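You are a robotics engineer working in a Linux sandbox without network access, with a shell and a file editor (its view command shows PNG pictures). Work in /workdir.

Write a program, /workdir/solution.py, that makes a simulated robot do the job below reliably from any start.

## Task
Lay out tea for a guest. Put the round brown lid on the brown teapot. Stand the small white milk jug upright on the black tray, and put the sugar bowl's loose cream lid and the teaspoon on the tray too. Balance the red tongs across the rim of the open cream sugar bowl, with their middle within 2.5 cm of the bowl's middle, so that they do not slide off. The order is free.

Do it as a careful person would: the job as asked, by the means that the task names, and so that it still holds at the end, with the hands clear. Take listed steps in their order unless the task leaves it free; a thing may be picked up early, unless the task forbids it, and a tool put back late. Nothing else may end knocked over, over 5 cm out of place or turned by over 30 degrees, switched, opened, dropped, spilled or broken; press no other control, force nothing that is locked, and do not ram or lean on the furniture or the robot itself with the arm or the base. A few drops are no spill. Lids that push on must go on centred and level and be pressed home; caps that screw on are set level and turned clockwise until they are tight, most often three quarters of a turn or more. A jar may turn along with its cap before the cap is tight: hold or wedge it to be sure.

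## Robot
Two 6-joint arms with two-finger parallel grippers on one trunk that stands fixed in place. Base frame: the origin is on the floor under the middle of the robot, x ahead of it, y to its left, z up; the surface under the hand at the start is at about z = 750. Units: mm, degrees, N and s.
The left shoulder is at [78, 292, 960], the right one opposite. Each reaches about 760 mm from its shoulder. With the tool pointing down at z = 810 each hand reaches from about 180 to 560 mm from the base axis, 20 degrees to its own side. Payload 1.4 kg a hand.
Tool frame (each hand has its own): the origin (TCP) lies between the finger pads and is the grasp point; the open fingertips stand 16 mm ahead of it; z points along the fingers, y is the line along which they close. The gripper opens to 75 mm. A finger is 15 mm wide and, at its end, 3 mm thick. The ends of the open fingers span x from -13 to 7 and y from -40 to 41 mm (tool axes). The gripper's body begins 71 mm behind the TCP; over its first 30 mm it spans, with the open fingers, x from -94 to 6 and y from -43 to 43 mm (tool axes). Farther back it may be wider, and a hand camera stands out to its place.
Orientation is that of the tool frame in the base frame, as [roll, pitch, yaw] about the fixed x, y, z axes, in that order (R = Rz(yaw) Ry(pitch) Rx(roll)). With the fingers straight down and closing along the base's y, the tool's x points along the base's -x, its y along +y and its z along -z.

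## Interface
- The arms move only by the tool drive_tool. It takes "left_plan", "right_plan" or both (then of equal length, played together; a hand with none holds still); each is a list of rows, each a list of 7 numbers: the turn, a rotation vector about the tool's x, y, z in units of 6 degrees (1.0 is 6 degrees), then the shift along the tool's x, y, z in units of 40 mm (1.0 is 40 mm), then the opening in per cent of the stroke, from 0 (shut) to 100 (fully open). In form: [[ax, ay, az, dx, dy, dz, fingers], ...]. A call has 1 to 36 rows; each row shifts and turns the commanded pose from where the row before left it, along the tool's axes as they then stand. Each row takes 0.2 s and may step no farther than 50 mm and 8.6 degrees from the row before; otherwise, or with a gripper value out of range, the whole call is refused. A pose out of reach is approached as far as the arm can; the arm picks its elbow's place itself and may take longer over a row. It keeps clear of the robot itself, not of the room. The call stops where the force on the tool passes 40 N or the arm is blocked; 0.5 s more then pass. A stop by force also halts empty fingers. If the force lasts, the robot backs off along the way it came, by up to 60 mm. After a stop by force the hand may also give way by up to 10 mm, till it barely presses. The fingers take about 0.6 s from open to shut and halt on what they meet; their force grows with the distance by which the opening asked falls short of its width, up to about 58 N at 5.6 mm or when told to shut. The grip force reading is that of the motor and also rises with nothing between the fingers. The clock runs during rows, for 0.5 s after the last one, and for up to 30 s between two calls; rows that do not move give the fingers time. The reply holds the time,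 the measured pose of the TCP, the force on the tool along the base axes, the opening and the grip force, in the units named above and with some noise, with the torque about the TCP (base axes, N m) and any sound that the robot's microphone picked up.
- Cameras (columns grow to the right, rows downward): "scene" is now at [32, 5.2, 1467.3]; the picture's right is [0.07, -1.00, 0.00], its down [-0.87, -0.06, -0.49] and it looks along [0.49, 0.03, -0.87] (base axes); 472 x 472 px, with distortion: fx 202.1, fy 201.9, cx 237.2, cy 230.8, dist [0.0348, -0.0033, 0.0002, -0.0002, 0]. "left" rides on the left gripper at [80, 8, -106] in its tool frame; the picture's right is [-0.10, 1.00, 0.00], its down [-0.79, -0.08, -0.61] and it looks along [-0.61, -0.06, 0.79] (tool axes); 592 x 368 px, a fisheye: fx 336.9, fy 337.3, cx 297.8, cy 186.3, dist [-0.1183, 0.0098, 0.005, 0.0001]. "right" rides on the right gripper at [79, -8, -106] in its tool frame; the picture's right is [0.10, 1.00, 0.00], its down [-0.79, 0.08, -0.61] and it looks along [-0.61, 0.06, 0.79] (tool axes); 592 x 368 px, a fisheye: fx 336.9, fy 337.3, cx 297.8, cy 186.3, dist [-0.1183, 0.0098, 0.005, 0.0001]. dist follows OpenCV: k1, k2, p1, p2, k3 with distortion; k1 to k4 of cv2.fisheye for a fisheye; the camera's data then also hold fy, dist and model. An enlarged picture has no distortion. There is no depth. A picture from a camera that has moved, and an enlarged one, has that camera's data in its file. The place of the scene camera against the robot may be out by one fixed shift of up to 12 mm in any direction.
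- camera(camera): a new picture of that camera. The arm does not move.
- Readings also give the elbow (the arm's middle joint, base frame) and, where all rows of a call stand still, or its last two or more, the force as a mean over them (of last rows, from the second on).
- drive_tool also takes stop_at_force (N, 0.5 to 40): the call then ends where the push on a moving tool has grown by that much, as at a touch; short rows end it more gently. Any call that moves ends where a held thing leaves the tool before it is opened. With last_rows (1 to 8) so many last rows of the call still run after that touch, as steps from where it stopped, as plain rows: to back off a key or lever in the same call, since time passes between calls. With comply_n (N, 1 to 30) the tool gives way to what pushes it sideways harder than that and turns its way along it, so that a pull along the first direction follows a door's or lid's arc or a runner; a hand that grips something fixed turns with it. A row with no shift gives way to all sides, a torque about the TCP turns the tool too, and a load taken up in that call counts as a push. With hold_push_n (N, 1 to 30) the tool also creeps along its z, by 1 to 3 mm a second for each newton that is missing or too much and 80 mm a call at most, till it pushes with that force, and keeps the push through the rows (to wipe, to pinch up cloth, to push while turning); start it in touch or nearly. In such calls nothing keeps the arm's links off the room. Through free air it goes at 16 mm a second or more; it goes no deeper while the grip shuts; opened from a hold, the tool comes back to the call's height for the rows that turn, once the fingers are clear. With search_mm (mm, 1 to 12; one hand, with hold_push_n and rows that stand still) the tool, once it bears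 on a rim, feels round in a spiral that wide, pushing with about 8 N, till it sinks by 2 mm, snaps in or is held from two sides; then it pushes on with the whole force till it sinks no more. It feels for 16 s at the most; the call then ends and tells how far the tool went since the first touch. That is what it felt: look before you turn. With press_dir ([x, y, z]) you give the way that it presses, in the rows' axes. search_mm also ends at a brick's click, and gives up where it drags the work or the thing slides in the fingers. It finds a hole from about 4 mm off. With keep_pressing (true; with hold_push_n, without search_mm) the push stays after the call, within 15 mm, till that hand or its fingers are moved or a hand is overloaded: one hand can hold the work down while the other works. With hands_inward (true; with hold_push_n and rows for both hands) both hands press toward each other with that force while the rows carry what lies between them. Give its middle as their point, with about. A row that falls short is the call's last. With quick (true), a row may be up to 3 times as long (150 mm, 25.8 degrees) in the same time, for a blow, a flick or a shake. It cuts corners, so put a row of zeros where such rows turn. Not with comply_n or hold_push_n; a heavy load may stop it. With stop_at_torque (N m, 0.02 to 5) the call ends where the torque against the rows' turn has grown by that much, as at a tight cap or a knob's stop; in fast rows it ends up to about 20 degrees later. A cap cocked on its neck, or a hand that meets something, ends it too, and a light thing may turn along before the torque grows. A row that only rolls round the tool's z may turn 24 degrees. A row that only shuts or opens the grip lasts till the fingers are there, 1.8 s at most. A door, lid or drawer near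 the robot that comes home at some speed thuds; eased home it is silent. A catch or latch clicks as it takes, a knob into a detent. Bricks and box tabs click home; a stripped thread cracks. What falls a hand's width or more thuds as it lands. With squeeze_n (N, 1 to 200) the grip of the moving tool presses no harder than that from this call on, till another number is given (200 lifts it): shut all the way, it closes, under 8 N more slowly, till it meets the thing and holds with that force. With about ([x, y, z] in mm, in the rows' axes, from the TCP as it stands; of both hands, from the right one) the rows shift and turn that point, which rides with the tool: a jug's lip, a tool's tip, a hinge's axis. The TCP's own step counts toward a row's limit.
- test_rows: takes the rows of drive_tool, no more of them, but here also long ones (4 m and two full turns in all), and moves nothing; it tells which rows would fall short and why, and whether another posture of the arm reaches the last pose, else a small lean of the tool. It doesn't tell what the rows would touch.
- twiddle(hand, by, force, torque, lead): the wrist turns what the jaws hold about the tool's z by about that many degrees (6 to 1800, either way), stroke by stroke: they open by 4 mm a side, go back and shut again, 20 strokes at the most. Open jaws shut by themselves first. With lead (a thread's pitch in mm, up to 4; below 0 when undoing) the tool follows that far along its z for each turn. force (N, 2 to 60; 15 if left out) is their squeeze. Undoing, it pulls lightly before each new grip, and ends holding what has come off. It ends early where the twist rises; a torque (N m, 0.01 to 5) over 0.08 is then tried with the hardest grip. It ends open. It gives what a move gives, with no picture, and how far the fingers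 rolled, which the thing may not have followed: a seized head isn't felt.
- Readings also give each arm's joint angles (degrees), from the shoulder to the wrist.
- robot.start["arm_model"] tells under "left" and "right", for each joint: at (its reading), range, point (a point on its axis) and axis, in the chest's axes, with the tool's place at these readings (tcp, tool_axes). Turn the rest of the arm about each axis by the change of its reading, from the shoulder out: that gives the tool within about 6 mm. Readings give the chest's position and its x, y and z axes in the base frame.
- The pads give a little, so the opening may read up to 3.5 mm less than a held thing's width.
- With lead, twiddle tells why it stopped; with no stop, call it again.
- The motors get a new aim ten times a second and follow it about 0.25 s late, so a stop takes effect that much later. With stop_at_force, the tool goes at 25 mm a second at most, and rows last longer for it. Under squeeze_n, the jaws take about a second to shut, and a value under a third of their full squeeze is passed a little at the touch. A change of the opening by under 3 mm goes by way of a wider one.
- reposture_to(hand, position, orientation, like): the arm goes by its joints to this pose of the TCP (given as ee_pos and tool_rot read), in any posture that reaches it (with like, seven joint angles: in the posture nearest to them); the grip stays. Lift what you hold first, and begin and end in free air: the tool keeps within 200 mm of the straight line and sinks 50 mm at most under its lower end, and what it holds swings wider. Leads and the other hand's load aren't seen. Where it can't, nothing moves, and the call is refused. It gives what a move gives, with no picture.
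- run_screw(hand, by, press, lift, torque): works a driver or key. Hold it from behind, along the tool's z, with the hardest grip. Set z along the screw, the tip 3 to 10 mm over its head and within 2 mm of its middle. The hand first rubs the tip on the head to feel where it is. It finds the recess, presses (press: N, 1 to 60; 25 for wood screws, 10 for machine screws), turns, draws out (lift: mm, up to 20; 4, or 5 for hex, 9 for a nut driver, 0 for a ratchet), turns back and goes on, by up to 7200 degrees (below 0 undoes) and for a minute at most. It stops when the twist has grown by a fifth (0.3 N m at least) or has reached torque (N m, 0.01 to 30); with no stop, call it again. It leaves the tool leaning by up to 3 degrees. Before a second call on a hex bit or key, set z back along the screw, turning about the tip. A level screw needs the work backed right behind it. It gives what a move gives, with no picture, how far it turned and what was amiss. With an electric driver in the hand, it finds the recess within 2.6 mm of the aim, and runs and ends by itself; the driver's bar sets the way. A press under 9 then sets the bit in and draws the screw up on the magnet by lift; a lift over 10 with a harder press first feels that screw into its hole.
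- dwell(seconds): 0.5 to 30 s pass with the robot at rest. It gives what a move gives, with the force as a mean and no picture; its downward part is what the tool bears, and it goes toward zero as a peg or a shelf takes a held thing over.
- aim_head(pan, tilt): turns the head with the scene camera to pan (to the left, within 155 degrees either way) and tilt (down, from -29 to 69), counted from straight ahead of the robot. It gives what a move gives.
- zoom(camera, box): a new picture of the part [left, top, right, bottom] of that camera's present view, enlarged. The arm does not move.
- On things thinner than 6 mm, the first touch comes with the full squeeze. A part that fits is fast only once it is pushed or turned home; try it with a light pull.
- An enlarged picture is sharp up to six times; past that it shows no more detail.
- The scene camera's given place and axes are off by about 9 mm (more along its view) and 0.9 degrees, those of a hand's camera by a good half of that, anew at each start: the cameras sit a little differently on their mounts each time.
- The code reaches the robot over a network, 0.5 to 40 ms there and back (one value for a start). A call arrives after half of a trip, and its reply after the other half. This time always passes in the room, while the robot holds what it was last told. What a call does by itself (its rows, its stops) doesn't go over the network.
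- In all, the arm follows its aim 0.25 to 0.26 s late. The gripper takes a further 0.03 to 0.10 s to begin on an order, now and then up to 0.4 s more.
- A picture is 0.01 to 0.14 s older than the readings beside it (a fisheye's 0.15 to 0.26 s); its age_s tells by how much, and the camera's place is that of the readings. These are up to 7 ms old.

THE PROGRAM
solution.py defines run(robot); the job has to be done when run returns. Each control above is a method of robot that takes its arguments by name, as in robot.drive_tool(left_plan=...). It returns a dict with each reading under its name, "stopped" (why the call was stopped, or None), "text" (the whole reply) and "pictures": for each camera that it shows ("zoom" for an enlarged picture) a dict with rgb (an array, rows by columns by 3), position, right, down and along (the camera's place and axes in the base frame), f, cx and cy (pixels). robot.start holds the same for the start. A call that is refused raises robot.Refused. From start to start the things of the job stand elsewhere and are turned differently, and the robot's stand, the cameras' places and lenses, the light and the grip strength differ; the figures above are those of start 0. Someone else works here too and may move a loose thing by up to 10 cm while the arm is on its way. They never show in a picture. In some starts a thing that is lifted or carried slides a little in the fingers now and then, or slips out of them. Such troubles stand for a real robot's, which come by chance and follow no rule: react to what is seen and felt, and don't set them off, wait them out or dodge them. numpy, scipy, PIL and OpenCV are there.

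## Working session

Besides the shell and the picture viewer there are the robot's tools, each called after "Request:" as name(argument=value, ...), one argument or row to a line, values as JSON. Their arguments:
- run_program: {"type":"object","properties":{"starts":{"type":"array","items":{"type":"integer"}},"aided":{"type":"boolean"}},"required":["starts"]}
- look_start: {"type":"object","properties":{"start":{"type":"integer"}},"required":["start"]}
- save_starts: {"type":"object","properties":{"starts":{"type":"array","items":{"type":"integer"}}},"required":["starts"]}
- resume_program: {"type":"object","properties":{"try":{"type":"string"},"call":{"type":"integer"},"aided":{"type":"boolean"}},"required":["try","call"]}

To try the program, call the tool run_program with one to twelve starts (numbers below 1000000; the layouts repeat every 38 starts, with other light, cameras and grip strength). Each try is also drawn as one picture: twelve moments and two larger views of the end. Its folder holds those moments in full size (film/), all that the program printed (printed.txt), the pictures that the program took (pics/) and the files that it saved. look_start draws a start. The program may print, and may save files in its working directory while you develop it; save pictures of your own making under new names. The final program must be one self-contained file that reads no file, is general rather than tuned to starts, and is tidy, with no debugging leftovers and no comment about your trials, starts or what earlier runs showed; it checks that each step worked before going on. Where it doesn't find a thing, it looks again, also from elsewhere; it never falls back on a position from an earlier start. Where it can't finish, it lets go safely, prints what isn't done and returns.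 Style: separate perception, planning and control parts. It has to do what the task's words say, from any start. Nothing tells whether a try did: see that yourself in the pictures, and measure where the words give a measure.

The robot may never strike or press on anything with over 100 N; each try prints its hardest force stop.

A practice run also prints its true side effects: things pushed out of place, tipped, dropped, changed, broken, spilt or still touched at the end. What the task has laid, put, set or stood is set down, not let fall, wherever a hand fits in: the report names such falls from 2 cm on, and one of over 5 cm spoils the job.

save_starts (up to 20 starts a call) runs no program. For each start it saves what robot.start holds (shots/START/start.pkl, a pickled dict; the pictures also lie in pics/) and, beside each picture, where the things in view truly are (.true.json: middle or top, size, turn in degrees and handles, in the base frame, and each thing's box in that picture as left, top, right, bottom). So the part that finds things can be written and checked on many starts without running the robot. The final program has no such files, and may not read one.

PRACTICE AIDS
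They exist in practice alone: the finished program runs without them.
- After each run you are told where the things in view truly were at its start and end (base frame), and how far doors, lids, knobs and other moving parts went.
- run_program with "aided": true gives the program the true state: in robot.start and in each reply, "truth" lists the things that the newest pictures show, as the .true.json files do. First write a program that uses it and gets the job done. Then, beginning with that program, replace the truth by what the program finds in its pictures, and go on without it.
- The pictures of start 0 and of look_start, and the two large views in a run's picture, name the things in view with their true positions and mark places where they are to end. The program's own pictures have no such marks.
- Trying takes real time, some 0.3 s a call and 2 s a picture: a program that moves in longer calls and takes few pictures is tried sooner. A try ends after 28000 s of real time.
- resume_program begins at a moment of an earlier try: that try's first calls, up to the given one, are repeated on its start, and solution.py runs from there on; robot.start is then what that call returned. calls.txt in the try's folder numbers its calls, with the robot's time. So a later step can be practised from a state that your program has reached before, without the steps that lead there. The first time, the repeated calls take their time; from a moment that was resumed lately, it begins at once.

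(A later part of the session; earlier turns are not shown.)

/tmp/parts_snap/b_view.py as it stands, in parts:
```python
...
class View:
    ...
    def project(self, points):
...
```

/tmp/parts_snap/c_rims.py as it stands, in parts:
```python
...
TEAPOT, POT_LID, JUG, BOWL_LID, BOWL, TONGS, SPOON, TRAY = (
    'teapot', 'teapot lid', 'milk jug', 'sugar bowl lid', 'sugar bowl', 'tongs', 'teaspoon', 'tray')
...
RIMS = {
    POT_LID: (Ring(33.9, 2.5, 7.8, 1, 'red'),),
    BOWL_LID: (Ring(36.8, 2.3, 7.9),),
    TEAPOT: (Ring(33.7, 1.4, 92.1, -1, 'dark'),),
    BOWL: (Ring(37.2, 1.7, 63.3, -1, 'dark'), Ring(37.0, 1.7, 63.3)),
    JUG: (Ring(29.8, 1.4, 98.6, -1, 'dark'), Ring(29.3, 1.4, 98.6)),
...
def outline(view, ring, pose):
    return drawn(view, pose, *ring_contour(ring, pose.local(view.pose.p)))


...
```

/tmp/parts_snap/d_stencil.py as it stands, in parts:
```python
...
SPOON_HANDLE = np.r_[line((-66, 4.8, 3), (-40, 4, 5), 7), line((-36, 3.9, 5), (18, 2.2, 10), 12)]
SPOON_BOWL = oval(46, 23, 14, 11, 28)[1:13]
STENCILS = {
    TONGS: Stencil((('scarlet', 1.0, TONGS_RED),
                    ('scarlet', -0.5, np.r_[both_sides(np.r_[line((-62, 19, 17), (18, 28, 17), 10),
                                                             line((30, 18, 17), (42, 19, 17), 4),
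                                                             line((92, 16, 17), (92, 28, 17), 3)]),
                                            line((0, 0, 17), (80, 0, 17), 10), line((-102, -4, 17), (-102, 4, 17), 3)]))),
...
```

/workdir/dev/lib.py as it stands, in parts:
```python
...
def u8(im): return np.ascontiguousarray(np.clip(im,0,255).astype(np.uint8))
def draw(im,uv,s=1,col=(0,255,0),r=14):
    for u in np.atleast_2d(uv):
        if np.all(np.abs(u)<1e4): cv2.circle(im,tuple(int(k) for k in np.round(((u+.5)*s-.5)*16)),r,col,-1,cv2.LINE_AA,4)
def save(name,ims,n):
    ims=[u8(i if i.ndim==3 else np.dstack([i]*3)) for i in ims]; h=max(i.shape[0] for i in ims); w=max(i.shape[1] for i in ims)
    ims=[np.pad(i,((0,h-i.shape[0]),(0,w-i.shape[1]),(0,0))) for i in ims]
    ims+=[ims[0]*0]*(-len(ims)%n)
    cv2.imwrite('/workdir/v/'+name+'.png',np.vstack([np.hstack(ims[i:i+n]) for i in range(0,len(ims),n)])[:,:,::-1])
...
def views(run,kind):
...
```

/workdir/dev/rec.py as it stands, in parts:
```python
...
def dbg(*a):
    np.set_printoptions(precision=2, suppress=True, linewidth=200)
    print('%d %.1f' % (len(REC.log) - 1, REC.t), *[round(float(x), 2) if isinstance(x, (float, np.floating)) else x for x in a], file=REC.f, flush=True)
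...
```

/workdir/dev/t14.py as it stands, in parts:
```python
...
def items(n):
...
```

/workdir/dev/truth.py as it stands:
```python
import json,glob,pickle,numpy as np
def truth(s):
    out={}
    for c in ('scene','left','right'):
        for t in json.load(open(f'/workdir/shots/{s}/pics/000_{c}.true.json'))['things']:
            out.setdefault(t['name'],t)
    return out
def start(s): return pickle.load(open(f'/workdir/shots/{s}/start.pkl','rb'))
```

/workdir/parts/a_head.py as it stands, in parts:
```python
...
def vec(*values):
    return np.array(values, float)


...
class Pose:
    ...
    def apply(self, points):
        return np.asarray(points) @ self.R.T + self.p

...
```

Request:
run_program(
  starts=[2,5,6,7,8,9],
  aided=true,
)

```text
start 2: the program ran to its end; ended at 335 s after 325 calls; force stops 0; side effects: none; picture: runs/016_start2/film.png
truly, at the start (base frame, mm): teapot lid middle [569.0, 174.0, 770.0], turned 92.0 degrees; teapot middle [537.0, 357.0, 797.0], turned -48.0 degrees; milk jug middle [558.0, -60.0, 800.0], turned 0.0 degrees; tea tray top [410.0, -270.0, 755.0], turned -90.0 degrees; sugar bowl lid middle [576.0, 59.0, 768.0], turned -18.0 degrees; teaspoon middle [377.0, -30.0, 757.0], turned 147.0 degrees; tongs middle [325.0, 305.0, 765.0], turned -90.0 degrees; sugar bowl middle [364.0, 96.0, 782.0], turned 119.0 degrees; leather tray middle [410.0, -270.0, 761.0], turned -90.0 degrees; top desk drawer middle [459.0, 80.0, 613.0], slid to 0.0 (shut 0.0, open 360.0)
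truly, at the end (base frame, mm): teapot lid middle [540.0, 356.0, 854.0], turned 112.0 degrees; teapot middle [537.0, 357.0, 797.0], turned -48.0 degrees; milk jug middle [394.0, -288.0, 805.0], turned -4.0 degrees; sugar bowl lid middle [452.0, -226.0, 773.0], turned -50.0 degrees; teaspoon middle [414.0, -369.0, 762.0], turned -168.0 degrees; tongs middle [354.0, 97.0, 824.0], turned 146.0 degrees; sugar bowl middle [364.0, 96.0, 782.0], turned 119.0 degrees; leather tray middle [410.0, -271.0, 761.0], turned -90.0 degrees; tea bag middle [547.0, -510.0, 760.0]
truly, parts that move: top desk drawer slides from 0 (shut) to 360 (open) mm: 0 at the start, 0 to 0 on the way, 0 at the end; kettle lid turns from 0 (shut) to 80 (open) degrees: 0 at the start, 0 to 0 on the way, 0 at the end; kettle switch turns from 0 (shut) to 14 (open) degrees: 0 at the start, 0 to 0 on the way, 0 at the end; desk light switch rocker turns from -7 (shut) to 7 (open) degrees: 7 at the start, 7 to 7 on the way, 7 at the end; kettle lid button slides from 0 (shut) to 3 (open) mm: -0 at the start, -0 to -0 on the way, -0 at the end; earbud case lid turns from 0 (shut) to 100 (open) degrees: -0 at the start, -0 to -0 on the way, -0 at the end; middle desk drawer slides from 0 (shut) to 360 (open) mm: 0 at the start, 0 to 0 on the way, 0 at the end
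Moving the teaspoon: the teaspoon is not where it was.
Moving the teaspoon: the teaspoon is not where it was.
Not done: the teaspoon is not on the tray.

start 5: the program ran to its end; ended at 410 s after 439 calls; force stops 0; side effects: none; picture: runs/016_start5/film.png
truly, at the start (base frame, mm): teapot lid middle [541.0, 201.0, 770.0], turned 142.0 degrees; teapot middle [666.0, 439.0, 797.0], turned 172.0 degrees; milk jug middle [499.0, -25.0, 800.0], turned -100.0 degrees; tea tray top [410.0, -270.0, 755.0], turned -90.0 degrees; sugar bowl lid middle [624.0, 41.0, 768.0], turned -13.0 degrees; teaspoon middle [295.0, -35.0, 757.0], turned -133.0 degrees; tongs middle [389.0, 434.0, 765.0], turned -90.0 degrees; sugar bowl middle [337.0, 131.0, 782.0], turned 69.0 degrees; leather tray middle [410.0, -270.0, 761.0], turned -90.0 degrees; top desk drawer middle [459.0, 80.0, 613.0], slid to 0.0 (shut 0.0, open 360.0)
truly, at the end (base frame, mm): teapot lid middle [660.0, 439.0, 858.0], turned 150.0 degrees; teapot middle [666.0, 439.0, 797.0], turned 172.0 degrees; milk jug middle [431.0, -276.0, 805.0], turned -159.0 degrees; tea tray top [410.0, -271.0, 755.0], turned -90.0 degrees; sugar bowl lid middle [380.0, -193.0, 773.0], turned -58.0 degrees; teaspoon middle [410.0, -369.0, 762.0], turned -170.0 degrees; tongs middle [389.0, 434.0, 765.0], turned -90.0 degrees; sugar bowl middle [337.0, 131.0, 782.0], turned 69.0 degrees; desk light switch rocker middle [130.0, 734.0, 1143.0], turned to 7.0 degrees (shut -7.0, open 7.0); leather tray middle [410.0, -271.0, 761.0], turned -90.0 degrees; tea bag middle [547.0, -510.0, 760.0]
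truly, parts that move: top desk drawer slides from 0 (shut) to 360 (open) mm: 0 at the start, 0 to 0 on the way, 0 at the end; kettle lid turns from 0 (shut) to 80 (open) degrees: 0 at the start, 0 to 0 on the way, 0 at the end; kettle switch turns from 0 (shut) to 14 (open) degrees: 0 at the start, 0 to 0 on the way, 0 at the end; desk light switch rocker turns from -7 (shut) to 7 (open) degrees: 7 at the start, 7 to 7 on the way, 7 at the end; kettle lid button slides from 0 (shut) to 3 (open) mm: -0 at the start, -0 to -0 on the way, -0 at the end; earbud case lid turns from 0 (shut) to 100 (open) degrees: -0 at the start, -0 to -0 on the way, -0 at the end; middle desk drawer slides from 0 (shut) to 360 (open) mm: 0 at the start, 0 to 0 on the way, 0 at the end
Moving the teapot lid: the teapot lid is not where it was.
The teapot lid did not stay in its place.
Moving the tongs: the tongs is not where it was.
Moving the tongs: the tongs is not where it was.
Moving the tongs: the tongs is not where it was.
Moving the tongs: the tongs is not where it was.
Moving the tongs: the tongs is not where it was.
Not done: the tongs are not across the sugar bowl.

start 6: the program ran to its end; ended at 493 s after 425 calls; force stops 0; side effects: none; picture: runs/016_start6/film.png
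truly, at the start (base frame, mm): teapot lid middle [548.0, 118.0, 770.0], turned 101.0 degrees; teapot middle [603.0, 380.0, 797.0], turned -94.0 degrees; milk jug middle [558.0, -60.0, 800.0], turned 0.0 degrees; tea tray top [340.0, -292.0, 755.0], turned 94.0 degrees; sugar bowl lid middle [661.0, 59.0, 768.0], turned -21.0 degrees; teaspoon middle [451.0, 78.0, 757.0], turned -68.0 degrees; tongs middle [471.0, 301.0, 765.0], turned -90.0 degrees; sugar bowl middle [313.0, 125.0, 782.0], turned 150.0 degrees; leather tray middle [340.0, -292.0, 761.0], turned 94.0 degrees; top desk drawer middle [459.0, 80.0, 613.0], slid to 0.0 (shut 0.0, open 360.0)
truly, at the end (base frame, mm): teapot lid middle [603.0, 379.0, 854.0], turned 130.0 degrees; teapot middle [603.0, 380.0, 797.0], turned -94.0 degrees; milk jug middle [363.0, -306.0, 805.0], turned -9.0 degrees; tea tray top [340.0, -291.0, 755.0], turned 94.0 degrees; sugar bowl lid middle [315.0, -208.0, 773.0], turned -62.0 degrees; teaspoon middle [344.0, -379.0, 762.0], turned -176.0 degrees; tongs middle [321.0, 126.0, 824.0], turned -33.0 degrees; sugar bowl middle [313.0, 125.0, 782.0], turned 150.0 degrees; leather tray middle [340.0, -291.0, 761.0], turned 94.0 degrees; tea bag middle [547.0, -510.0, 760.0]
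truly, parts that move: top desk drawer slides from 0 (shut) to 360 (open) mm: 0 at the start, 0 to 0 on the way, 0 at the end; kettle lid turns from 0 (shut) to 80 (open) degrees: 0 at the start, 0 to 0 on the way, 0 at the end; kettle switch turns from 0 (shut) to 14 (open) degrees: 0 at the start, 0 to 0 on the way, 0 at the end; kettle lid button slides from 0 (shut) to 3 (open) mm: -0 at the start, -0 to -0 on the way, -0 at the end; desk light switch rocker turns from -7 (shut) to 7 (open) degrees: 7 at the start, 7 to 7 on the way, 7 at the end; earbud case lid turns from 0 (shut) to 100 (open) degrees: -0 at the start, -0 to -0 on the way, -0 at the end; middle desk drawer slides from 0 (shut) to 360 (open) mm: 0 at the start, 0 to 0 on the way, 0 at the end
Moving the tongs: the tongs is not where it was.
Moving the teaspoon: the teaspoon is not where it was.
Moving the teaspoon: the teaspoon is not where it was.
Moving the teaspoon: the teaspoon is not where it was.
Moving the teaspoon: the teaspoon is not where it was.
Not done: the teaspoon is not on the tray.

start 7: the program ran to its end; ended at 499 s after 466 calls; force stops 0; side effects: none; picture: runs/016_start7/film.png
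truly, at the start (base frame, mm): teapot lid middle [502.0, 160.0, 770.0], turned -60.0 degrees; teapot middle [590.0, 328.0, 797.0], turned -176.0 degrees; milk jug middle [586.0, -112.0, 800.0], turned 93.0 degrees; tea tray top [350.0, -253.0, 755.0], turned -82.0 degrees; sugar bowl lid middle [623.0, 120.0, 768.0], turned 124.0 degrees; teaspoon middle [314.0, -35.0, 757.0], turned -2.0 degrees; tongs middle [343.0, 251.0, 765.0], turned -90.0 degrees; sugar bowl middle [292.0, 64.0, 782.0], turned 113.0 degrees; leather tray middle [350.0, -253.0, 761.0], turned -82.0 degrees
truly, at the end (base frame, mm): teapot lid middle [587.0, 330.0, 854.0], turned -40.0 degrees; teapot middle [590.0, 328.0, 797.0], turned -176.0 degrees; milk jug middle [387.0, -257.0, 805.0], turned 53.0 degrees; tea tray top [350.0, -253.0, 755.0], turned -82.0 degrees; sugar bowl lid middle [321.0, -176.0, 773.0], turned 80.0 degrees; teaspoon middle [379.0, -348.0, 762.0], turned 11.0 degrees; tongs middle [299.0, 94.0, 824.0], turned 127.0 degrees; sugar bowl middle [309.0, 91.0, 782.0], turned 107.0 degrees; leather tray middle [350.0, -253.0, 761.0], turned -82.0 degrees; tea bag middle [547.0, -560.0, 760.0]
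truly, parts that move: top desk drawer slides from 0 (shut) to 360 (open) mm: 0 at the start, 0 to 0 on the way, 0 at the end; kettle lid button slides from 0 (shut) to 3 (open) mm: -0 at the start, -0 to -0 on the way, -0 at the end; kettle lid turns from 0 (shut) to 80 (open) degrees: 0 at the start, 0 to 0 on the way, 0 at the end; kettle switch turns from 0 (shut) to 14 (open) degrees: 0 at the start, 0 to 0 on the way, 0 at the end; desk light switch rocker turns from -7 (shut) to 7 (open) degrees: 7 at the start, 7 to 7 on the way, 7 at the end; earbud case lid turns from 0 (shut) to 100 (open) degrees: -0 at the start, -0 to -0 on the way, -0 at the end; middle desk drawer slides from 0 (shut) to 360 (open) mm: 0 at the start, 0 to 0 on the way, 0 at the end
Moving the tongs: the tongs is not where it was.
Moving the tongs: the tongs is not where it was.
Moving the tongs: the tongs is not where it was.
Moving the teaspoon: the teaspoon is not in the hand (0 mm between the fingers).
Moving the teaspoon: the teaspoon is not in the hand (0 mm between the fingers).
Moving the teaspoon: the teaspoon is not in the hand (0 mm between the fingers).
Moving the teaspoon: the teaspoon is not in the hand (0 mm between the fingers).
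Moving the teaspoon: the right arm was stopped.
Not done: the teaspoon is not on the tray.

start 8: the program ran to its end; ended at 312 s after 296 calls; force stops 1, the hardest at 40 N; side effects: milk jug broken; milk jug was dropped, not set down; milk jug was let fall 6093 cm into its place; picture: runs/016_start8/film.png
truly, at the start (base frame, mm): teapot lid middle [510.0, 230.0, 770.0], turned -90.0 degrees; teapot middle [577.0, 383.0, 797.0], turned -8.0 degrees; milk jug middle [524.0, -26.0, 800.0], turned 137.0 degrees; tea tray top [410.0, -270.0, 755.0], turned -90.0 degrees; sugar bowl lid middle [563.0, 126.0, 768.0], turned 35.0 degrees; teaspoon middle [310.0, 97.0, 757.0], turned -8.0 degrees; tongs middle [354.0, 441.0, 765.0], turned -90.0 degrees; sugar bowl middle [311.0, 226.0, 782.0], turned 149.0 degrees; leather tray middle [410.0, -270.0, 761.0], turned -90.0 degrees; top desk drawer middle [459.0, 80.0, 613.0], slid to 0.0 (shut 0.0, open 360.0)
truly, at the end (base frame, mm): teapot lid middle [579.0, 384.0, 854.0], turned -53.0 degrees; teapot middle [577.0, 383.0, 797.0], turned -8.0 degrees; milk jug middle [200.0, -486.0, 992.0], turned 106.0 degrees; tea tray top [410.0, -270.0, 755.0], turned -90.0 degrees; sugar bowl lid middle [375.0, -187.0, 773.0], turned -29.0 degrees; teaspoon middle [417.0, -368.0, 762.0], turned 10.0 degrees; tongs middle [354.0, 441.0, 765.0], turned -90.0 degrees; sugar bowl middle [311.0, 226.0, 782.0], turned 149.0 degrees; leather tray middle [410.0, -270.0, 761.0], turned -90.0 degrees; tea bag middle [547.0, -510.0, 760.0]
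truly, parts that move: top desk drawer slides from 0 (shut) to 360 (open) mm: 0 at the start, 0 to 0 on the way, 0 at the end; kettle lid turns from 0 (shut) to 80 (open) degrees: 0 at the start, 0 to 0 on the way, 0 at the end; kettle switch turns from 0 (shut) to 14 (open) degrees: 0 at the start, 0 to 0 on the way, 0 at the end; desk light switch rocker turns from -7 (shut) to 7 (open) degrees: 7 at the start, 7 to 7 on the way, 7 at the end; kettle lid button slides from 0 (shut) to 3 (open) mm: -0 at the start, -0 to -0 on the way, -0 at the end; earbud case lid turns from 0 (shut) to 100 (open) degrees: -0 at the start, -0 to -0 on the way, -0 at the end; middle desk drawer slides from 0 (shut) to 360 (open) mm: 0 at the start, 0 to 0 on the way, 0 at the end
Moving the sugar bowl lid: the sugar bowl lid is not in the hand (0 mm between the fingers).
Moving the teaspoon: the teaspoon is not where it was.
Moving the milk jug: the right hand met something.
Moving the milk jug: the milk jug is not in the hand (0 mm between the fingers).
Not done: the milk jug is not on the tray; the tongs are not across the sugar bowl.

start 9: the program ran to its end; ended at 333 s after 351 calls; force stops 0; side effects: none; picture: runs/016_start9/film.png
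truly, at the start (base frame, mm): teapot lid middle [540.0, 182.0, 770.0], turned -170.0 degrees; teapot middle [491.0, 370.0, 797.0], turned 79.0 degrees; milk jug middle [520.0, -45.0, 800.0], turned 0.0 degrees; tea tray top [360.0, -270.0, 755.0], turned -90.0 degrees; sugar bowl lid middle [533.0, 70.0, 768.0], turned 97.0 degrees; teaspoon middle [263.0, -32.0, 757.0], turned -24.0 degrees; tongs middle [357.0, 326.0, 765.0], turned -90.0 degrees; sugar bowl middle [345.0, 115.0, 782.0], turned 41.0 degrees; leather tray middle [360.0, -270.0, 761.0], turned -90.0 degrees; mobile phone middle [563.0, 579.0, 755.0], turned -84.0 degrees; top desk drawer middle [409.0, 80.0, 613.0], slid to 0.0 (shut 0.0, open 360.0); cleaning cloth middle [645.0, -261.0, 755.0], its own corners [[497.0, -212.0, 751.0], [633.0, -395.0, 751.0], [776.0, -320.0, 754.0], [644.0, -142.0, 773.0]], 66% lying open
truly, at the end (base frame, mm): teapot lid middle [494.0, 374.0, 854.0], turned -148.0 degrees; teapot middle [491.0, 370.0, 797.0], turned 79.0 degrees; milk jug middle [388.0, -275.0, 805.0], turned -37.0 degrees; tea tray top [360.0, -270.0, 755.0], turned -90.0 degrees; sugar bowl lid middle [326.0, -190.0, 773.0], turned 73.0 degrees; teaspoon middle [359.0, -370.0, 762.0], turned -177.0 degrees; tongs middle [335.0, 116.0, 824.0], turned 150.0 degrees; sugar bowl middle [346.0, 115.0, 782.0], turned 42.0 degrees; leather tray middle [360.0, -270.0, 761.0], turned -90.0 degrees; tea bag middle [497.0, -510.0, 760.0]; tea bag middle [560.0, -508.0, 760.0]; bamboo dish middle [560.0, -508.0, 757.0], turned -89.0 degrees; mobile phone middle [563.0, 579.0, 755.0], turned -84.0 degrees
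truly, parts that move: top desk drawer slides from 0 (shut) to 360 (open) mm: 0 at the start, 0 to 0 on the way, 0 at the end; kettle lid turns from 0 (shut) to 80 (open) degrees: 0 at the start, 0 to 0 on the way, 0 at the end; kettle lid button slides from 0 (shut) to 3 (open) mm: -0 at the start, -0 to -0 on the way, -0 at the end; kettle switch turns from 0 (shut) to 14 (open) degrees: 0 at the start, 0 to 0 on the way, 0 at the end; desk light switch rocker turns from -7 (shut) to 7 (open) degrees: 7 at the start, 7 to 7 on the way, 7 at the end; earbud case lid turns from 0 (shut) to 100 (open) degrees: -0 at the start, -0 to -0 on the way, -0 at the end; middle desk drawer slides from 0 (shut) to 360 (open) mm: 0 at the start, 0 to 0 on the way, 0 at the end
Moving the tongs: the tongs is not where it was.
Tea is laid out.
```

```bash
cd /workdir && cat > dev/f.sh <<'E'
#!/bin/bash
# f.sh run from to [pattern to drop]
awk -v a=$2 -v b=$3 '$1+0>=a && $1+0<=b' /workdir/runs/$1/dbg.txt | grep -v -E "${4:- miss |creep|survey|mount|calib|   tongs 0|   spoon [01]}" | cut -c1-${W:-170}
E
chmod +x dev/f.sh; dev/f.sh 016_start8 95 400
```

```text
95        TRUE teapot lid [579. 384. 859.   1.] -52.0 [ -0.77   1.39 859.  ]
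96        TRUE teapot lid [578. 384. 856.   1.] -52.0 [ -1.77   1.39 856.  ]
97        TRUE teapot lid [578. 384. 855.   1.] -52.0 [ -1.77   1.39 855.  ]
98        TRUE teapot lid [579. 384. 855.   1.] -52.0 [ -0.77   1.39 855.  ]
98 102.7   lid above -6.2
100        TRUE teapot lid [579. 384. 854.   0.] -53.0 [ -0.77   1.39 854.  ]
103 109.0   check lid 0.81 0.78 [0.31 0.64 2.06] 0.92 [-0.68  0.11  2.21]
114 113.8 MOVE sugar bowl lid left 2.81 True 30.0 [566.58 131.65 788.66] [ 381.83 -185.41  755.  ]
117 124.9   locate sugar bowl lid 0.76 [-1.08 -1.21  0.43] [ 0.   -0.01]
121 128.0   locate sugar bowl lid 0.81 [-0.61 -0.1   0.3 ] [0. 0.]
125 130.8   locate sugar bowl lid 0.83 [-0.41  0.16 -0.03] [-0.  0.]
125 130.8 pad at [-0.44  0.29  9.79]
126 133.0 gap 18.7
127        TRUE sugar bowl lid [553. 129. 768.   0.] 28.0 
129 135.5 SETBACK the sugar bowl lid is not in the hand (0 mm between the fingers)
130 136.3       stop: stopped in row 1 (left hand): the held thing left the tool; the commanded pose is now the measured one
140 140.4 MOVE sugar bowl lid left 2.5 True 30.0 [555.31 132.45 789.36] [ 381.83 -185.41  755.  ]
143 151.9   locate sugar bowl lid 0.74 [-0.3  -0.32  0.1 ] [-0.01 -0.  ]
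147 154.7   locate sugar bowl lid 0.82 [0.01 1.86 0.2 ] [-0.  0.]
154 159.8   locate sugar bowl lid 0.82 [-0.53 -0.3   0.02] [0. 0.]
154 159.8 pad at [-1.5  -0.58  7.81]
155 161.8 gap 19.0
156        TRUE sugar bowl lid [548. 131. 783.   2.] 28.0 
158 164.2   held 18.7 0.85 [-1.13 -0.3   7.83] tilt [-0.56 -1.28  0.32]
158 164.2 carry 2.63 [ 381.83 -185.41  755.  ] 24.85
159        TRUE sugar bowl lid [ 374. -181.  798.    2.] -29.0 
161 171.1   held 18.7 0.9 [-0.8  -0.17  6.04] tilt [ 0.08  0.25 -0.05]
161 171.1   tray 26 [ 0.64  4.01 17.05] [ 25.51 141.66 193.15]
162        TRUE sugar bowl lid [ 374. -183.  793.    2.] -29.0 
163        TRUE sugar bowl lid [ 374. -184.  790.    2.] -29.0 
164        TRUE sugar bowl lid [ 374. -184.  785.    2.] -29.0 
165        TRUE sugar bowl lid [ 375. -186.  784.    2.] -29.0 
166        TRUE sugar bowl lid [ 376. -188.  783.    1.] -29.0 
167        TRUE sugar bowl lid [ 376. -187.  778.    2.] -29.0 
168        TRUE sugar bowl lid [ 376. -187.  773.    1.] -29.0 
171 178.5   touch 5.02
184 189.5 MOVE teaspoon right 3.91 True 5.0 [313.39  99.97 767.96] [ 418.22 -365.33  755.  ]
187 201.3   locate teaspoon 0.52 [10.44 -0.89  0.  ] -8.25
191 204.1   locate teaspoon 0.42 [-12.67   1.78   0.  ] 6.88
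191 204.1 SETBACK the teaspoon is not where it was
202 210.1 MOVE teaspoon right 5.09 True 15.0 [325.55  97.92 767.66] [ 418.22 -367.56  755.  ]
205 221.8   locate teaspoon 0.6 [-2.    0.89  0.  ] 0.0
209 224.6   locate teaspoon 0.57 [ 0.22 -0.67  0.  ] 0.0
216 229.9   touch -1.14
219 231.7   locate teaspoon 0.58 [-2.44 -0.22  0.  ] 0.0
219 231.7 pad at [16.29  1.5   5.03]
220        TRUE teaspoon [310.  94. 757.  10.] 0.0 
220 234.4 gap 4.8
221        TRUE teaspoon [307.  88. 776.  12.] 0.0 
223 236.6 carry 3.71 [ 418.22 -367.56  755.  ] 42.31
224        TRUE teaspoon [ 417. -366.  794.   10.] 10.0 
226 243.7   tray 70 [ 5.47 17.88 29.71] [ 30.07 101.45 157.5 ]
228        TRUE teaspoon [ 417. -369.  790.   10.] 10.0 
229        TRUE teaspoon [ 417. -369.  786.   10.] 10.0 
230        TRUE teaspoon [ 416. -369.  782.   10.] 10.0 
231        TRUE teaspoon [ 417. -369.  778.   10.] 10.0 
232        TRUE teaspoon [ 417. -369.  774.   10.] 10.0 
233        TRUE teaspoon [ 417. -369.  770.   10.] 10.0 
234        TRUE teaspoon [ 417. -369.  765.   10.] 10.0 
235        TRUE teaspoon [ 417. -369.  762.    9.] 10.0 
237 251.8   touch -3.89
239        TRUE teaspoon [ 417. -368.  762.   13.] 10.0 
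250 259.1 MOVE milk jug right 3.68 True 35.0 [539.83 -33.37 836.19] [ 436.04 -287.29  755.  ]
253 271.0   locate milk jug 0.68 [-0.88 -0.31 -1.25] [-0.01 -0.  ]
256 273.4   locate milk jug 0.78 [ 2.93 -3.23  0.16] [-0.03  0.01]
257        TRUE milk jug [526. -28. 803.   4.] 137.0 
258        TRUE milk jug [526. -32. 805.   7.] 137.0 
262        TRUE milk jug [517. -41. 812.  25.] 131.0 
262 279.4       stop: stopped in row 2 (right hand): the force on the tool passed its limit at 40 N (the readings are from after the stop); the commanded pose is now the 
262 279.4 SETBACK the right hand met something
263        TRUE milk jug [514. -41. 862.  24.] 132.0 
264        TRUE milk jug [ 200. -485.  993.   32.] 106.0 
273 285.3 MOVE milk jug left 15.92 False 10.0 [301.   211.85 837.85] [420.   0. 750.]
276 297.5   locate milk jug 0.67 [-5.81 21.22 -1.23] [ 0.01 -0.01]
279 299.7   locate milk jug 0.66 [-6.48  7.39  0.94] [ 0.03 -0.01]
284 303.5   locate milk jug 0.61 [-8.04 -0.21 -6.19] [ 0.05 -0.02]
284 303.5 pad at [ 7.27 -3.63 15.09]
285 307.2 gap 0.0
285 307.2 SETBACK the milk jug is not in the hand (0 mm between the fingers)
```

View /workdir/runs/016_start8/film.png

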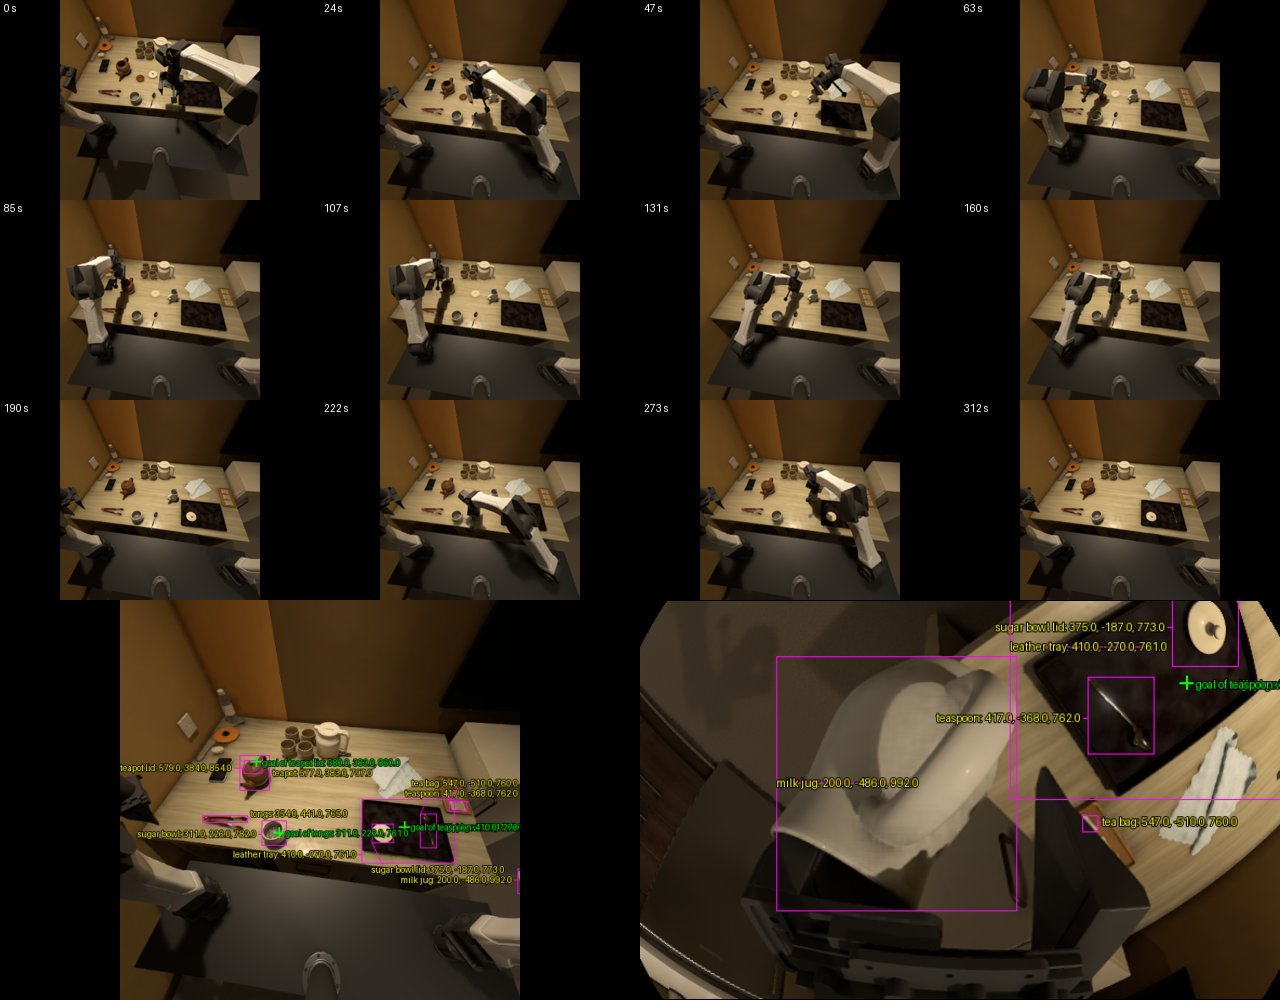

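```bash
cd /workdir && dev/f.sh 016_start8 250 263 'xxx' | cut -c1-400; cat dev/hv.py; cat dev/lib.py; cat dev/replay.py
```

```text
250 259.1   tongs 0.81
250 259.1   spoon 0.84
250 259.1 survey 8 56 {'tray': [418.0, -267.3, 750.0, 90.1], 'sugar bowl': [317.9, 229.4, 750.0, 0.0], 'milk jug': [545.2, -35.5, 750.0, 138.0], 'sugar bowl lid': [382.9,
250 259.1 MOVE milk jug right 3.68 True 35.0 [539.83 -33.37 836.19] [ 436.04 -287.29  755.  ]
253 271.0   locate milk jug 0.68 [-0.88 -0.31 -1.25] [-0.01 -0.  ]
253 271.0     miss [ 26.09 -10.1  -22.96] [-0.65  0.34 -0.66]
254 272.3     miss [ 1.69 -0.6  -4.16] [ 0.48 -0.1   0.21]
256 273.4   locate milk jug 0.78 [ 2.93 -3.23  0.16] [-0.03  0.01]
256 273.4     miss [  3.67  -2.54 -40.32] [ 0.48 -0.09  0.2 ]
257        TRUE milk jug [526. -28. 803.   4.] 137.0 
257 274.6     miss [ -5.83  -1.74 -28.62] [ 1.37  1.82 -0.28]
258        TRUE milk jug [526. -32. 805.   7.] 137.0 
258 275.6     miss [-16.03   2.36 -27.12] [0.67 5.22 0.59]
259 276.5     miss [-16.63   1.86 -25.82] [0.25 5.61 0.56]
260 277.4     miss [-19.13  -0.74 -25.72] [-0.38  6.43  0.6 ]
261 278.4     miss [-19.13  -1.24 -24.32] [-0.45  6.46  0.44]
262        TRUE milk jug [517. -41. 812.  25.] 131.0 
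262 279.4       stop: stopped in row 2 (right hand): the force on the tool passed its limit at 40 N (the readings are from after the stop); the commanded pose is now the 
262 279.4 SETBACK the right hand met something
263        TRUE milk jug [514. -41. 862.  24.] 132.0 
from lib import *
run=sys.argv[1]; want=list(map(int,sys.argv[2:])); ims=[]
for o in views(run,'hand'):
    if want and o['i'] not in want: continue
    v=o['view']; im=u8((v.rgb/255)**.8*255+~v.valid[...,None]*vec(0,0,30))
    for n,p in o['things'].items():
        if n in RIMS: draw(im,outline(v,RIMS[n][0],p)[0][::3],r=10)
        elif n!=TRAY: draw(im,v.project(p.apply(STENCILS[n].groups[0][2]))[::2],r=10)
    cv2.putText(im,str(o['i']),(80,20),0,.6,(0,255,255)); ims.append(im[:290,70:520])
save('a',ims,4)
import sys,glob,pickle,time,json
sys.path.insert(0,'/workdir/dev')
for _f in sorted(glob.glob('/workdir/parts/[a-y]_*.py')): exec(compile(open(_f).read(),_f,'exec'))
from truth import truth as _truth
def truth(s): return _truth(s%38)
np.set_printoptions(precision=2,suppress=True,linewidth=170)
def load(run): return pickle.load(open(f'/workdir/runs/{run}/log.pkl','rb'))
def pic(d): return View(next(iter(d['pictures'].values())))
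def u8(im): return np.ascontiguousarray(np.clip(im,0,255).astype(np.uint8))
def draw(im,uv,s=1,col=(0,255,0),r=14):
    for u in np.atleast_2d(uv):
        if np.all(np.abs(u)<1e4): cv2.circle(im,tuple(int(k) for k in np.round(((u+.5)*s-.5)*16)),r,col,-1,cv2.LINE_AA,4)
def save(name,ims,n):
    ims=[u8(i if i.ndim==3 else np.dstack([i]*3)) for i in ims]; h=max(i.shape[0] for i in ims); w=max(i.shape[1] for i in ims)
    ims=[np.pad(i,((0,h-i.shape[0]),(0,w-i.shape[1]),(0,0))) for i in ims]
    ims+=[ims[0]*0]*(-len(ims)%n)
    cv2.imwrite('/workdir/v/'+name+'.png',np.vstack([np.hstack(ims[i:i+n]) for i in range(0,len(ims),n)])[:,:,::-1])
S9=[49,51,53,57,65,69,70,71,72,73,74]
def dbg(*a): pass
from replay import replay
def views(run,kind):
    L=load(run)
    for o in replay(run):
        if o['kind']!=kind: continue
        o=dict(o); o['things']={n:Pose(*p) for n,p in o['things'].items()}
        if kind=='hand':
            v=pic(L[o['i']][1]); hide_gripper(v,Pose(*o['mount']),o['gap']); o['view']=v.seen_from(Pose(*o['pose'])); o['tool']=Pose(*o['tool'])
        else:
            ov=pic(L[o['i']][1]); T=[pic(d) for t,d in L[o['i']+1:o['i']+9]]
            for t in T: match_exposure(t,ov)
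            cam=corrected(ov.pose,o['head']); o['view']=plan_view([v.seen_from(cam) for v in T+[ov]],cam.p,(130,900),(-560,720))
        yield o
"""replay a run's own solution.py on its log; collects hand views and plan views -> /tmp/rp_RUN.pkl"""
import sys,os,pickle,types,numpy as np
def replay(run):
    f=f'/tmp/rp_{run}.pkl'
    if os.path.exists(f): return pickle.load(open(f,'rb'))
    L=pickle.load(open(f'/workdir/runs/{run}/log.pkl','rb')); src=open(f'/workdir/runs/{run}/solution.py').read()
    src=src[:src.index('import pickle, time, traceback')]
    m=types.ModuleType('sol'); sys.modules['sol']=m; m.dbg=lambda *a:None; exec(compile(src,'sol','exec'),m.__dict__)
    class Fake:
        i=0; start=L[0][1]; Refused=type('Refused',(Exception,),{})
        def __getattr__(s,n):
            def call(**kw):
                s.i+=1; assert L[s.i][0]==n,(s.i,n,L[s.i][0]); return L[s.i][1]
            return call
    F=Fake(); out=[]; pp=lambda p:(p.p,p.R)
    if hasattr(m,'Worker'):
        look=m.Worker.look
        def look2(w,hand):
            v=look(w,hand); out.append(dict(i=F.i,kind='hand',hand=hand,pose=pp(v.pose),tool=pp(w.where(hand)),mount=pp(w.models[hand].mount),gap=w.arms.gap(hand),things={n:pp(p) for n,p in w.things.items()},truth=L[F.i][1].get('truth'))); return v
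        m.Worker.look=look2
        plan=m.Worker.plan_picture
        def plan2(w):
            i=F.i+1; v=plan(w); out.append(dict(i=i,kind='plan',head=w.head.copy(),things={n:pp(p) for n,p in w.things.items()},truth=L[i][1].get('truth'))); return v
        m.Worker.plan_picture=plan2
    else:
        J=[]; init=m.Job.__init__
        def init2(j,r): init(j,r); J.append(j)
        m.Job.__init__=init2; look=m.Cameras.look; desk=m.Cameras.desk
        def look2(c,arm):
            v=look(c,arm); out.append(dict(i=F.i,kind='hand',hand=arm.hand,pose=pp(v.pose),tool=pp(arm.where()),mount=pp(arm.model.mount),gap=c.motors.gap(arm.hand),things={n:pp(p) for n,p in J[0].things.items()},truth=L[F.i][1].get('truth'),load=arm.load,held=arm.held and pp(arm.held))); return v
        def desk2(c):
            i=F.i+1; v=desk(c); out.append(dict(i=i,kind='plan',head=c.head.copy(),things={n:pp(p) for n,p in J[0].things.items()},truth=L[i][1].get('truth'))); return v
        m.Cameras.look=look2; m.Cameras.desk=desk2
    try: m.run(F)
    except Exception as e: print('replay ended',repr(e))
    pickle.dump(out,open(f,'wb')); return out
```

```bash
cd /workdir && cat parts/d_stencil.py parts/e_hand.py; ls runs/016_start8 | head; cat > dev/hv.py <<'E'
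from lib import *
ims=[]
for spec in sys.argv[1:]:
    run,idx=spec.split(':'); want=list(map(int,idx.split(',')))
    for o in views(run,'hand'):
        if o['i'] not in want: continue
        v=o['view']; im=u8((v.rgb/255)**.7*255+~v.valid[...,None]*vec(0,0,30))
        for n,p in o['things'].items():
            if n in RIMS: draw(im,outline(v,RIMS[n][0],p)[0][::3],r=10)
            elif n==TONGS: draw(im,v.project(p.apply(STENCILS[n].groups[0][2]))[::2],r=10)
            elif n==SPOON: draw(im,v.project(p.apply(np.r_[SPOON_HANDLE,SPOON_BOWL]))[::2],r=10)
        cv2.putText(im,run[4:]+' '+str(o['i']),(80,20),0,.6,(0,255,255)); ims.append(im[:330,50:540])
save('a',ims,3)
E
cd dev && time python3 hv.py 016_start8:253,256,187,191,209,219
```

```text
# ---- Other things are found by stencils: points that lie on them and points that lie beside them ----

def line(a, b, count):
    return np.linspace(vec(*a), vec(*b), count)


def oval(x, along, across, z, count):
    return vec(x, 0, z) + heading(np.arange(count) * 360.0 / count) * [along, across, 0]


def both_sides(points):
    return np.r_[points, points * [1, -1, 1]]


def sides(weight, points):
    """An outline along a line of points and its mirror image."""
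    return weight, both_sides(points), both_sides(unit(np.cross(UP, np.gradient(points, axis=0))))


def frame(half_x, half_y, z):
    side = np.r_[line((-half_x, half_y, z), (half_x, half_y, z), 24), line((half_x, 0, z), (half_x, half_y, z), 8),
                 line((-half_x, 0, z), (-half_x, half_y, z), 8)]
    return both_sides(side)


@dataclass(frozen=True, eq=False)
class Stencil:
    """Groups of (layer, weight, points) and outlines as (weight, points, normals), in the thing's frame."""
    groups: tuple
    outlines: tuple = ()

    def terms(self, view, pose):
        """(layer, points, weights) for a thing at a pose; its score is the sum of their weighted means."""
        return ([(layer, pose.apply(points), np.full((len(points), 1), weight)) for layer, weight, points in self.groups]
                + [('bold edges', pose.apply(points), weight * edge_weights(view, pose, points, normals))
                   for weight, points, normals in self.outlines])

    def score(self, view, places, yaws):
        """Scores for every place (n, 3) and yaw (m,), as an (m, n) array."""
        middle = places.mean(0)
        return np.stack([sum(weighted_mean(view, view.layer(layer), points + (places - middle)[:, None], weights)
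                             for layer, points, weights in self.terms(view, standing(*middle, yaw))) for yaw in yaws])

    def refine(self, view, guess, reach, swing, rounds=3):
        """The best pose and its score within `reach` mm and `swing` degrees of a guess."""
        place, yaw, score = guess.p, bearing(guess.R[:, 0]), 0.0
        for _ in range(rounds):
            steps = np.linspace(-reach, reach, 2 * int(np.clip(reach / 2, 3, 12)) + 1)
            places = place + np.stack(np.meshgrid(steps, steps, [0.0]), -1).reshape(-1, 3)
            yaws = yaw + np.linspace(-swing, swing, 2 * int(np.clip(swing / 2.5, 2, 8)) + 1)
            scores = self.score(view, places, yaws)
            i, j = np.unravel_index(scores.argmax(), scores.shape)
            place, yaw, score = places[j], yaws[i], scores[i, j]
            reach, swing = steps[1] - steps[0], yaws[1] - yaws[0]
        return standing(*place, yaw), score

    def search(self, plan, z, yaws, shrink=2, count=3):
        """The best few (pose, score) anywhere in a plan view, best first."""
        middle = vec(*plan.pose.p[:2], z)
        half, images, maps = 250 // shrink if shrink > 2 else 120 // shrink, {}, []
        for layer in {term[0] for term in self.terms(plan, standing(*middle))}:
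            image = np.atleast_3d(plan.layer(layer)) * plan.valid[..., None]
            images[layer] = [blur(channel, 0.8 * shrink)[::shrink, ::shrink].copy() for channel in cv2.split(image)]
        for yaw in yaws:
            kernels = {layer: np.zeros((2 * half + 1, 2 * half + 1, len(images[layer])), np.float32) for layer in images}
            for layer, points, weights in self.terms(plan, standing(*middle, yaw)):
                offsets = np.round((plan.project(points) - plan.project(middle)) / shrink).astype(int) + half
                np.add.at(kernels[layer], (offsets[:, 1], offsets[:, 0]), weights / len(points))
            maps.append(sum(cv2.filter2D(image, -1, kernel, borderType=cv2.BORDER_CONSTANT)
                            for layer in images for image, kernel in zip(images[layer], cv2.split(kernels[layer]))))
        found = []
        for pixel in peaks(np.max(maps, 0), count, 14 // shrink + 5):
            yaw = yaws[np.argmax([m[int(pixel[1]), int(pixel[0])] for m in maps])]
            found.append(self.refine(plan, standing(*plan.at_height(pixel * shrink, z)[0], yaw), 14, 5))
        return sorted(found, key=lambda item: -item[1])


TRAY_HALF = vec(161, 112)
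TRAY_FLOOR = DESK + 5
TONGS_RED = np.r_[both_sides(np.r_[line((-62, 7, 17), (18, 16, 17), 20), line((56, 21, 17), (78, 22, 17), 8)]),
                  line((-88, 0, 17), (-68, 0, 17), 6)]
SPOON_HANDLE = np.r_[line((-66, 4.8, 3), (-40, 4, 5), 7), line((-36, 3.9, 5), (18, 2.2, 10), 12)]
SPOON_BOWL = oval(46, 23, 14, 11, 28)[1:13]
STENCILS = {
    TONGS: Stencil((('scarlet', 1.0, TONGS_RED),
                    ('scarlet', -0.5, np.r_[both_sides(np.r_[line((-62, 19, 17), (18, 28, 17), 10),
                                                             line((30, 18, 17), (42, 19, 17), 4),
                                                             line((92, 16, 17), (92, 28, 17), 3)]),
                                            line((0, 0, 17), (80, 0, 17), 10), line((-102, -4, 17), (-102, 4, 17), 3)]))),
    SPOON: Stencil((('glint', 0.2, oval(46, 5, 3, 5, 6)), ('scarlet', -1.5, oval(46, 12, 7, 5, 12))),
                   (sides(0.5, SPOON_HANDLE), sides(0.5, SPOON_BOWL), sides(-0.2, line((-96, 4, 2), (-78, 4, 2), 5)))),
    TRAY: Stencil((('black', 0.5, frame(*TRAY_HALF - 4, 14)), ('black', 0.5, frame(*TRAY_HALF - 14, 10)),
                   ('black', -0.4, frame(*TRAY_HALF + 5, 14)), ('black', -0.3, frame(*TRAY_HALF + 16, 10)))),
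}
POT_HANDLE = np.array([(64, 0, 82), (78, 0, 83), (91, 0, 77), (99, 0, 64), (99, 0, 50), (90, 0, 37), (76, 0, 29)], float)
POT_SPOUT = line((-66, 0, 44), (-103, 0, 89), 7)
JUG_HANDLE = np.array([(38, 0, 84), (48, 0, 86), (58, 0, 83), (67, 0, 74), (71, 0, 62), (68, 0, 50), (58, 0, 39)], float)
JUG_SPOUT = both_sides(line((-37.5, 1, 98.5), (-32, 8.5, 98.5), 5))


def yaw_of_teapot(plan, place):
    yaws = np.arange(0.0, 360.0, 3.0)
    stencil = Stencil((('brown', 1.0, POT_HANDLE), ('brown', 1.0, POT_SPOUT),
                       ('brown', -0.4, both_sides(np.r_[POT_HANDLE[2:5], POT_SPOUT[3:]] + [0, 20, 0]))))
    return yaws[stencil.score(plan, place[None], yaws).argmax()]


def yaw_of_jug(plan, place):
    yaws = np.arange(0.0, 360.0, 3.0)
    stencil = Stencil((('china', 0.2, JUG_HANDLE), ('china', -0.15, both_sides(JUG_HANDLE + [0, 13, 0])),
                       ('light', 1.0, JUG_SPOUT), ('light', -1.0, line((-29, -5, 98.5), (-29, 5, 98.5), 5))))
    return yaws[stencil.score(plan, place[None], yaws).argmax()]


# ---- The gripper in its own camera ----

FULL_GAP = 75.0
FINGER_APEXES = np.array([(5.7, -39.3, 16.0), (5.7, 39.3, 16.0)])
# Sections of a finger: z, least and greatest x, and thickness.
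FINGER = np.array([(16, -6, 6.5, 3), (0, -21, 6.5, 7.5), (-20, -40, 6.5, 13), (-40, -68, 6.5, 19), (-62, -94, 7, 26)], float)


def finger_points(gap, sign):
    """Points along the edges of one finger, in tool axes."""
    z = np.r_[16:-63:-6.0]
    low, high, thick = (np.interp(-z, -FINGER[:, 0], FINGER[:, i]) for i in (1, 2, 3))
    return np.concatenate([np.c_[x, sign * (gap / 2 + y + 0 * z), z] for x in (low, high) for y in (0, thick)])


def hide_gripper(view, mount, gap):
    """Mark the fingers, the gripper's body and the lens's dark corners as not valid in a hand view."""
    own = view.seen_from(mount)
    height, width = view.valid.shape
    mask = np.zeros((height, width), np.uint8)
    body = np.concatenate([line((x, -70, -62), (x, 70, -62), 9) for x in (7, -94)])
    for part in (finger_points(gap, -1), finger_points(gap, 1), body):
        cv2.fillConvexPoly(mask, cv2.convexHull(np.round(own.project(part)).astype(np.int32)), 1)
    u, v = np.meshgrid(np.arange(width), np.arange(height))
    view.valid = (cv2.dilate(mask, np.ones((7, 7))) == 0) & (np.hypot(u - view.centre[0], v - view.centre[1]) < 315)


def find_mount(views, mount):
    """The camera's place in tool axes, from where the open fingertips show in several of its pictures."""
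    brightest = np.max([view.rgb.mean(2) for view in views], 0)
    own = views[0].seen_from(mount)
    across, offsets = [], []
    for apex in FINGER_APEXES:
        corner = own.project(apex) - 36
        grid = corner + np.stack(np.meshgrid(np.arange(0, 72, 0.25), np.arange(0, 84, 0.25)), -1)
        patch = sample(brightest, grid)
        dark = patch < (np.percentile(patch, 4) + np.percentile(patch, 70)) / 2
        labels = cv2.connectedComponents(dark.astype(np.uint8))[1]
        finger = labels == np.argmax(np.bincount(labels[-1][dark[-1]], minlength=2))
        top = np.argmax(finger.any(1))
        ray = own.rays(vec(grid[top:top + 4][finger[top:top + 4]][:, 0].mean(), grid[top, 0, 1]))[0]
        across.append(np.eye(3) - np.outer(ray, ray))
        offsets.append(across[-1] @ apex)
    place = np.linalg.lstsq(np.concatenate(across), np.concatenate(offsets), rcond=None)[0]
    miss = np.linalg.norm(np.concatenate(across) @ place - np.concatenate(offsets))
    return Pose(place, mount.R) if miss < 2.0 and np.linalg.norm(place - mount.p) < 16 else None
calls.txt
dbg.txt
film
film.png
log.pkl
pics
printed.txt
solution.py
Moving the sugar bowl lid: the sugar bowl lid is not in the hand (0 mm between the fingers).
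Moving the teaspoon: the teaspoon is not where it was.
Moving the milk jug: the right hand met something.
Moving the milk jug: the milk jug is not in the hand (0 mm between the fingers).
Not done: the milk jug is not on the tray; the tongs are not across the sugar bowl.
real	0m55.181s
user	0m54.151s
sys	0m1.401s
```

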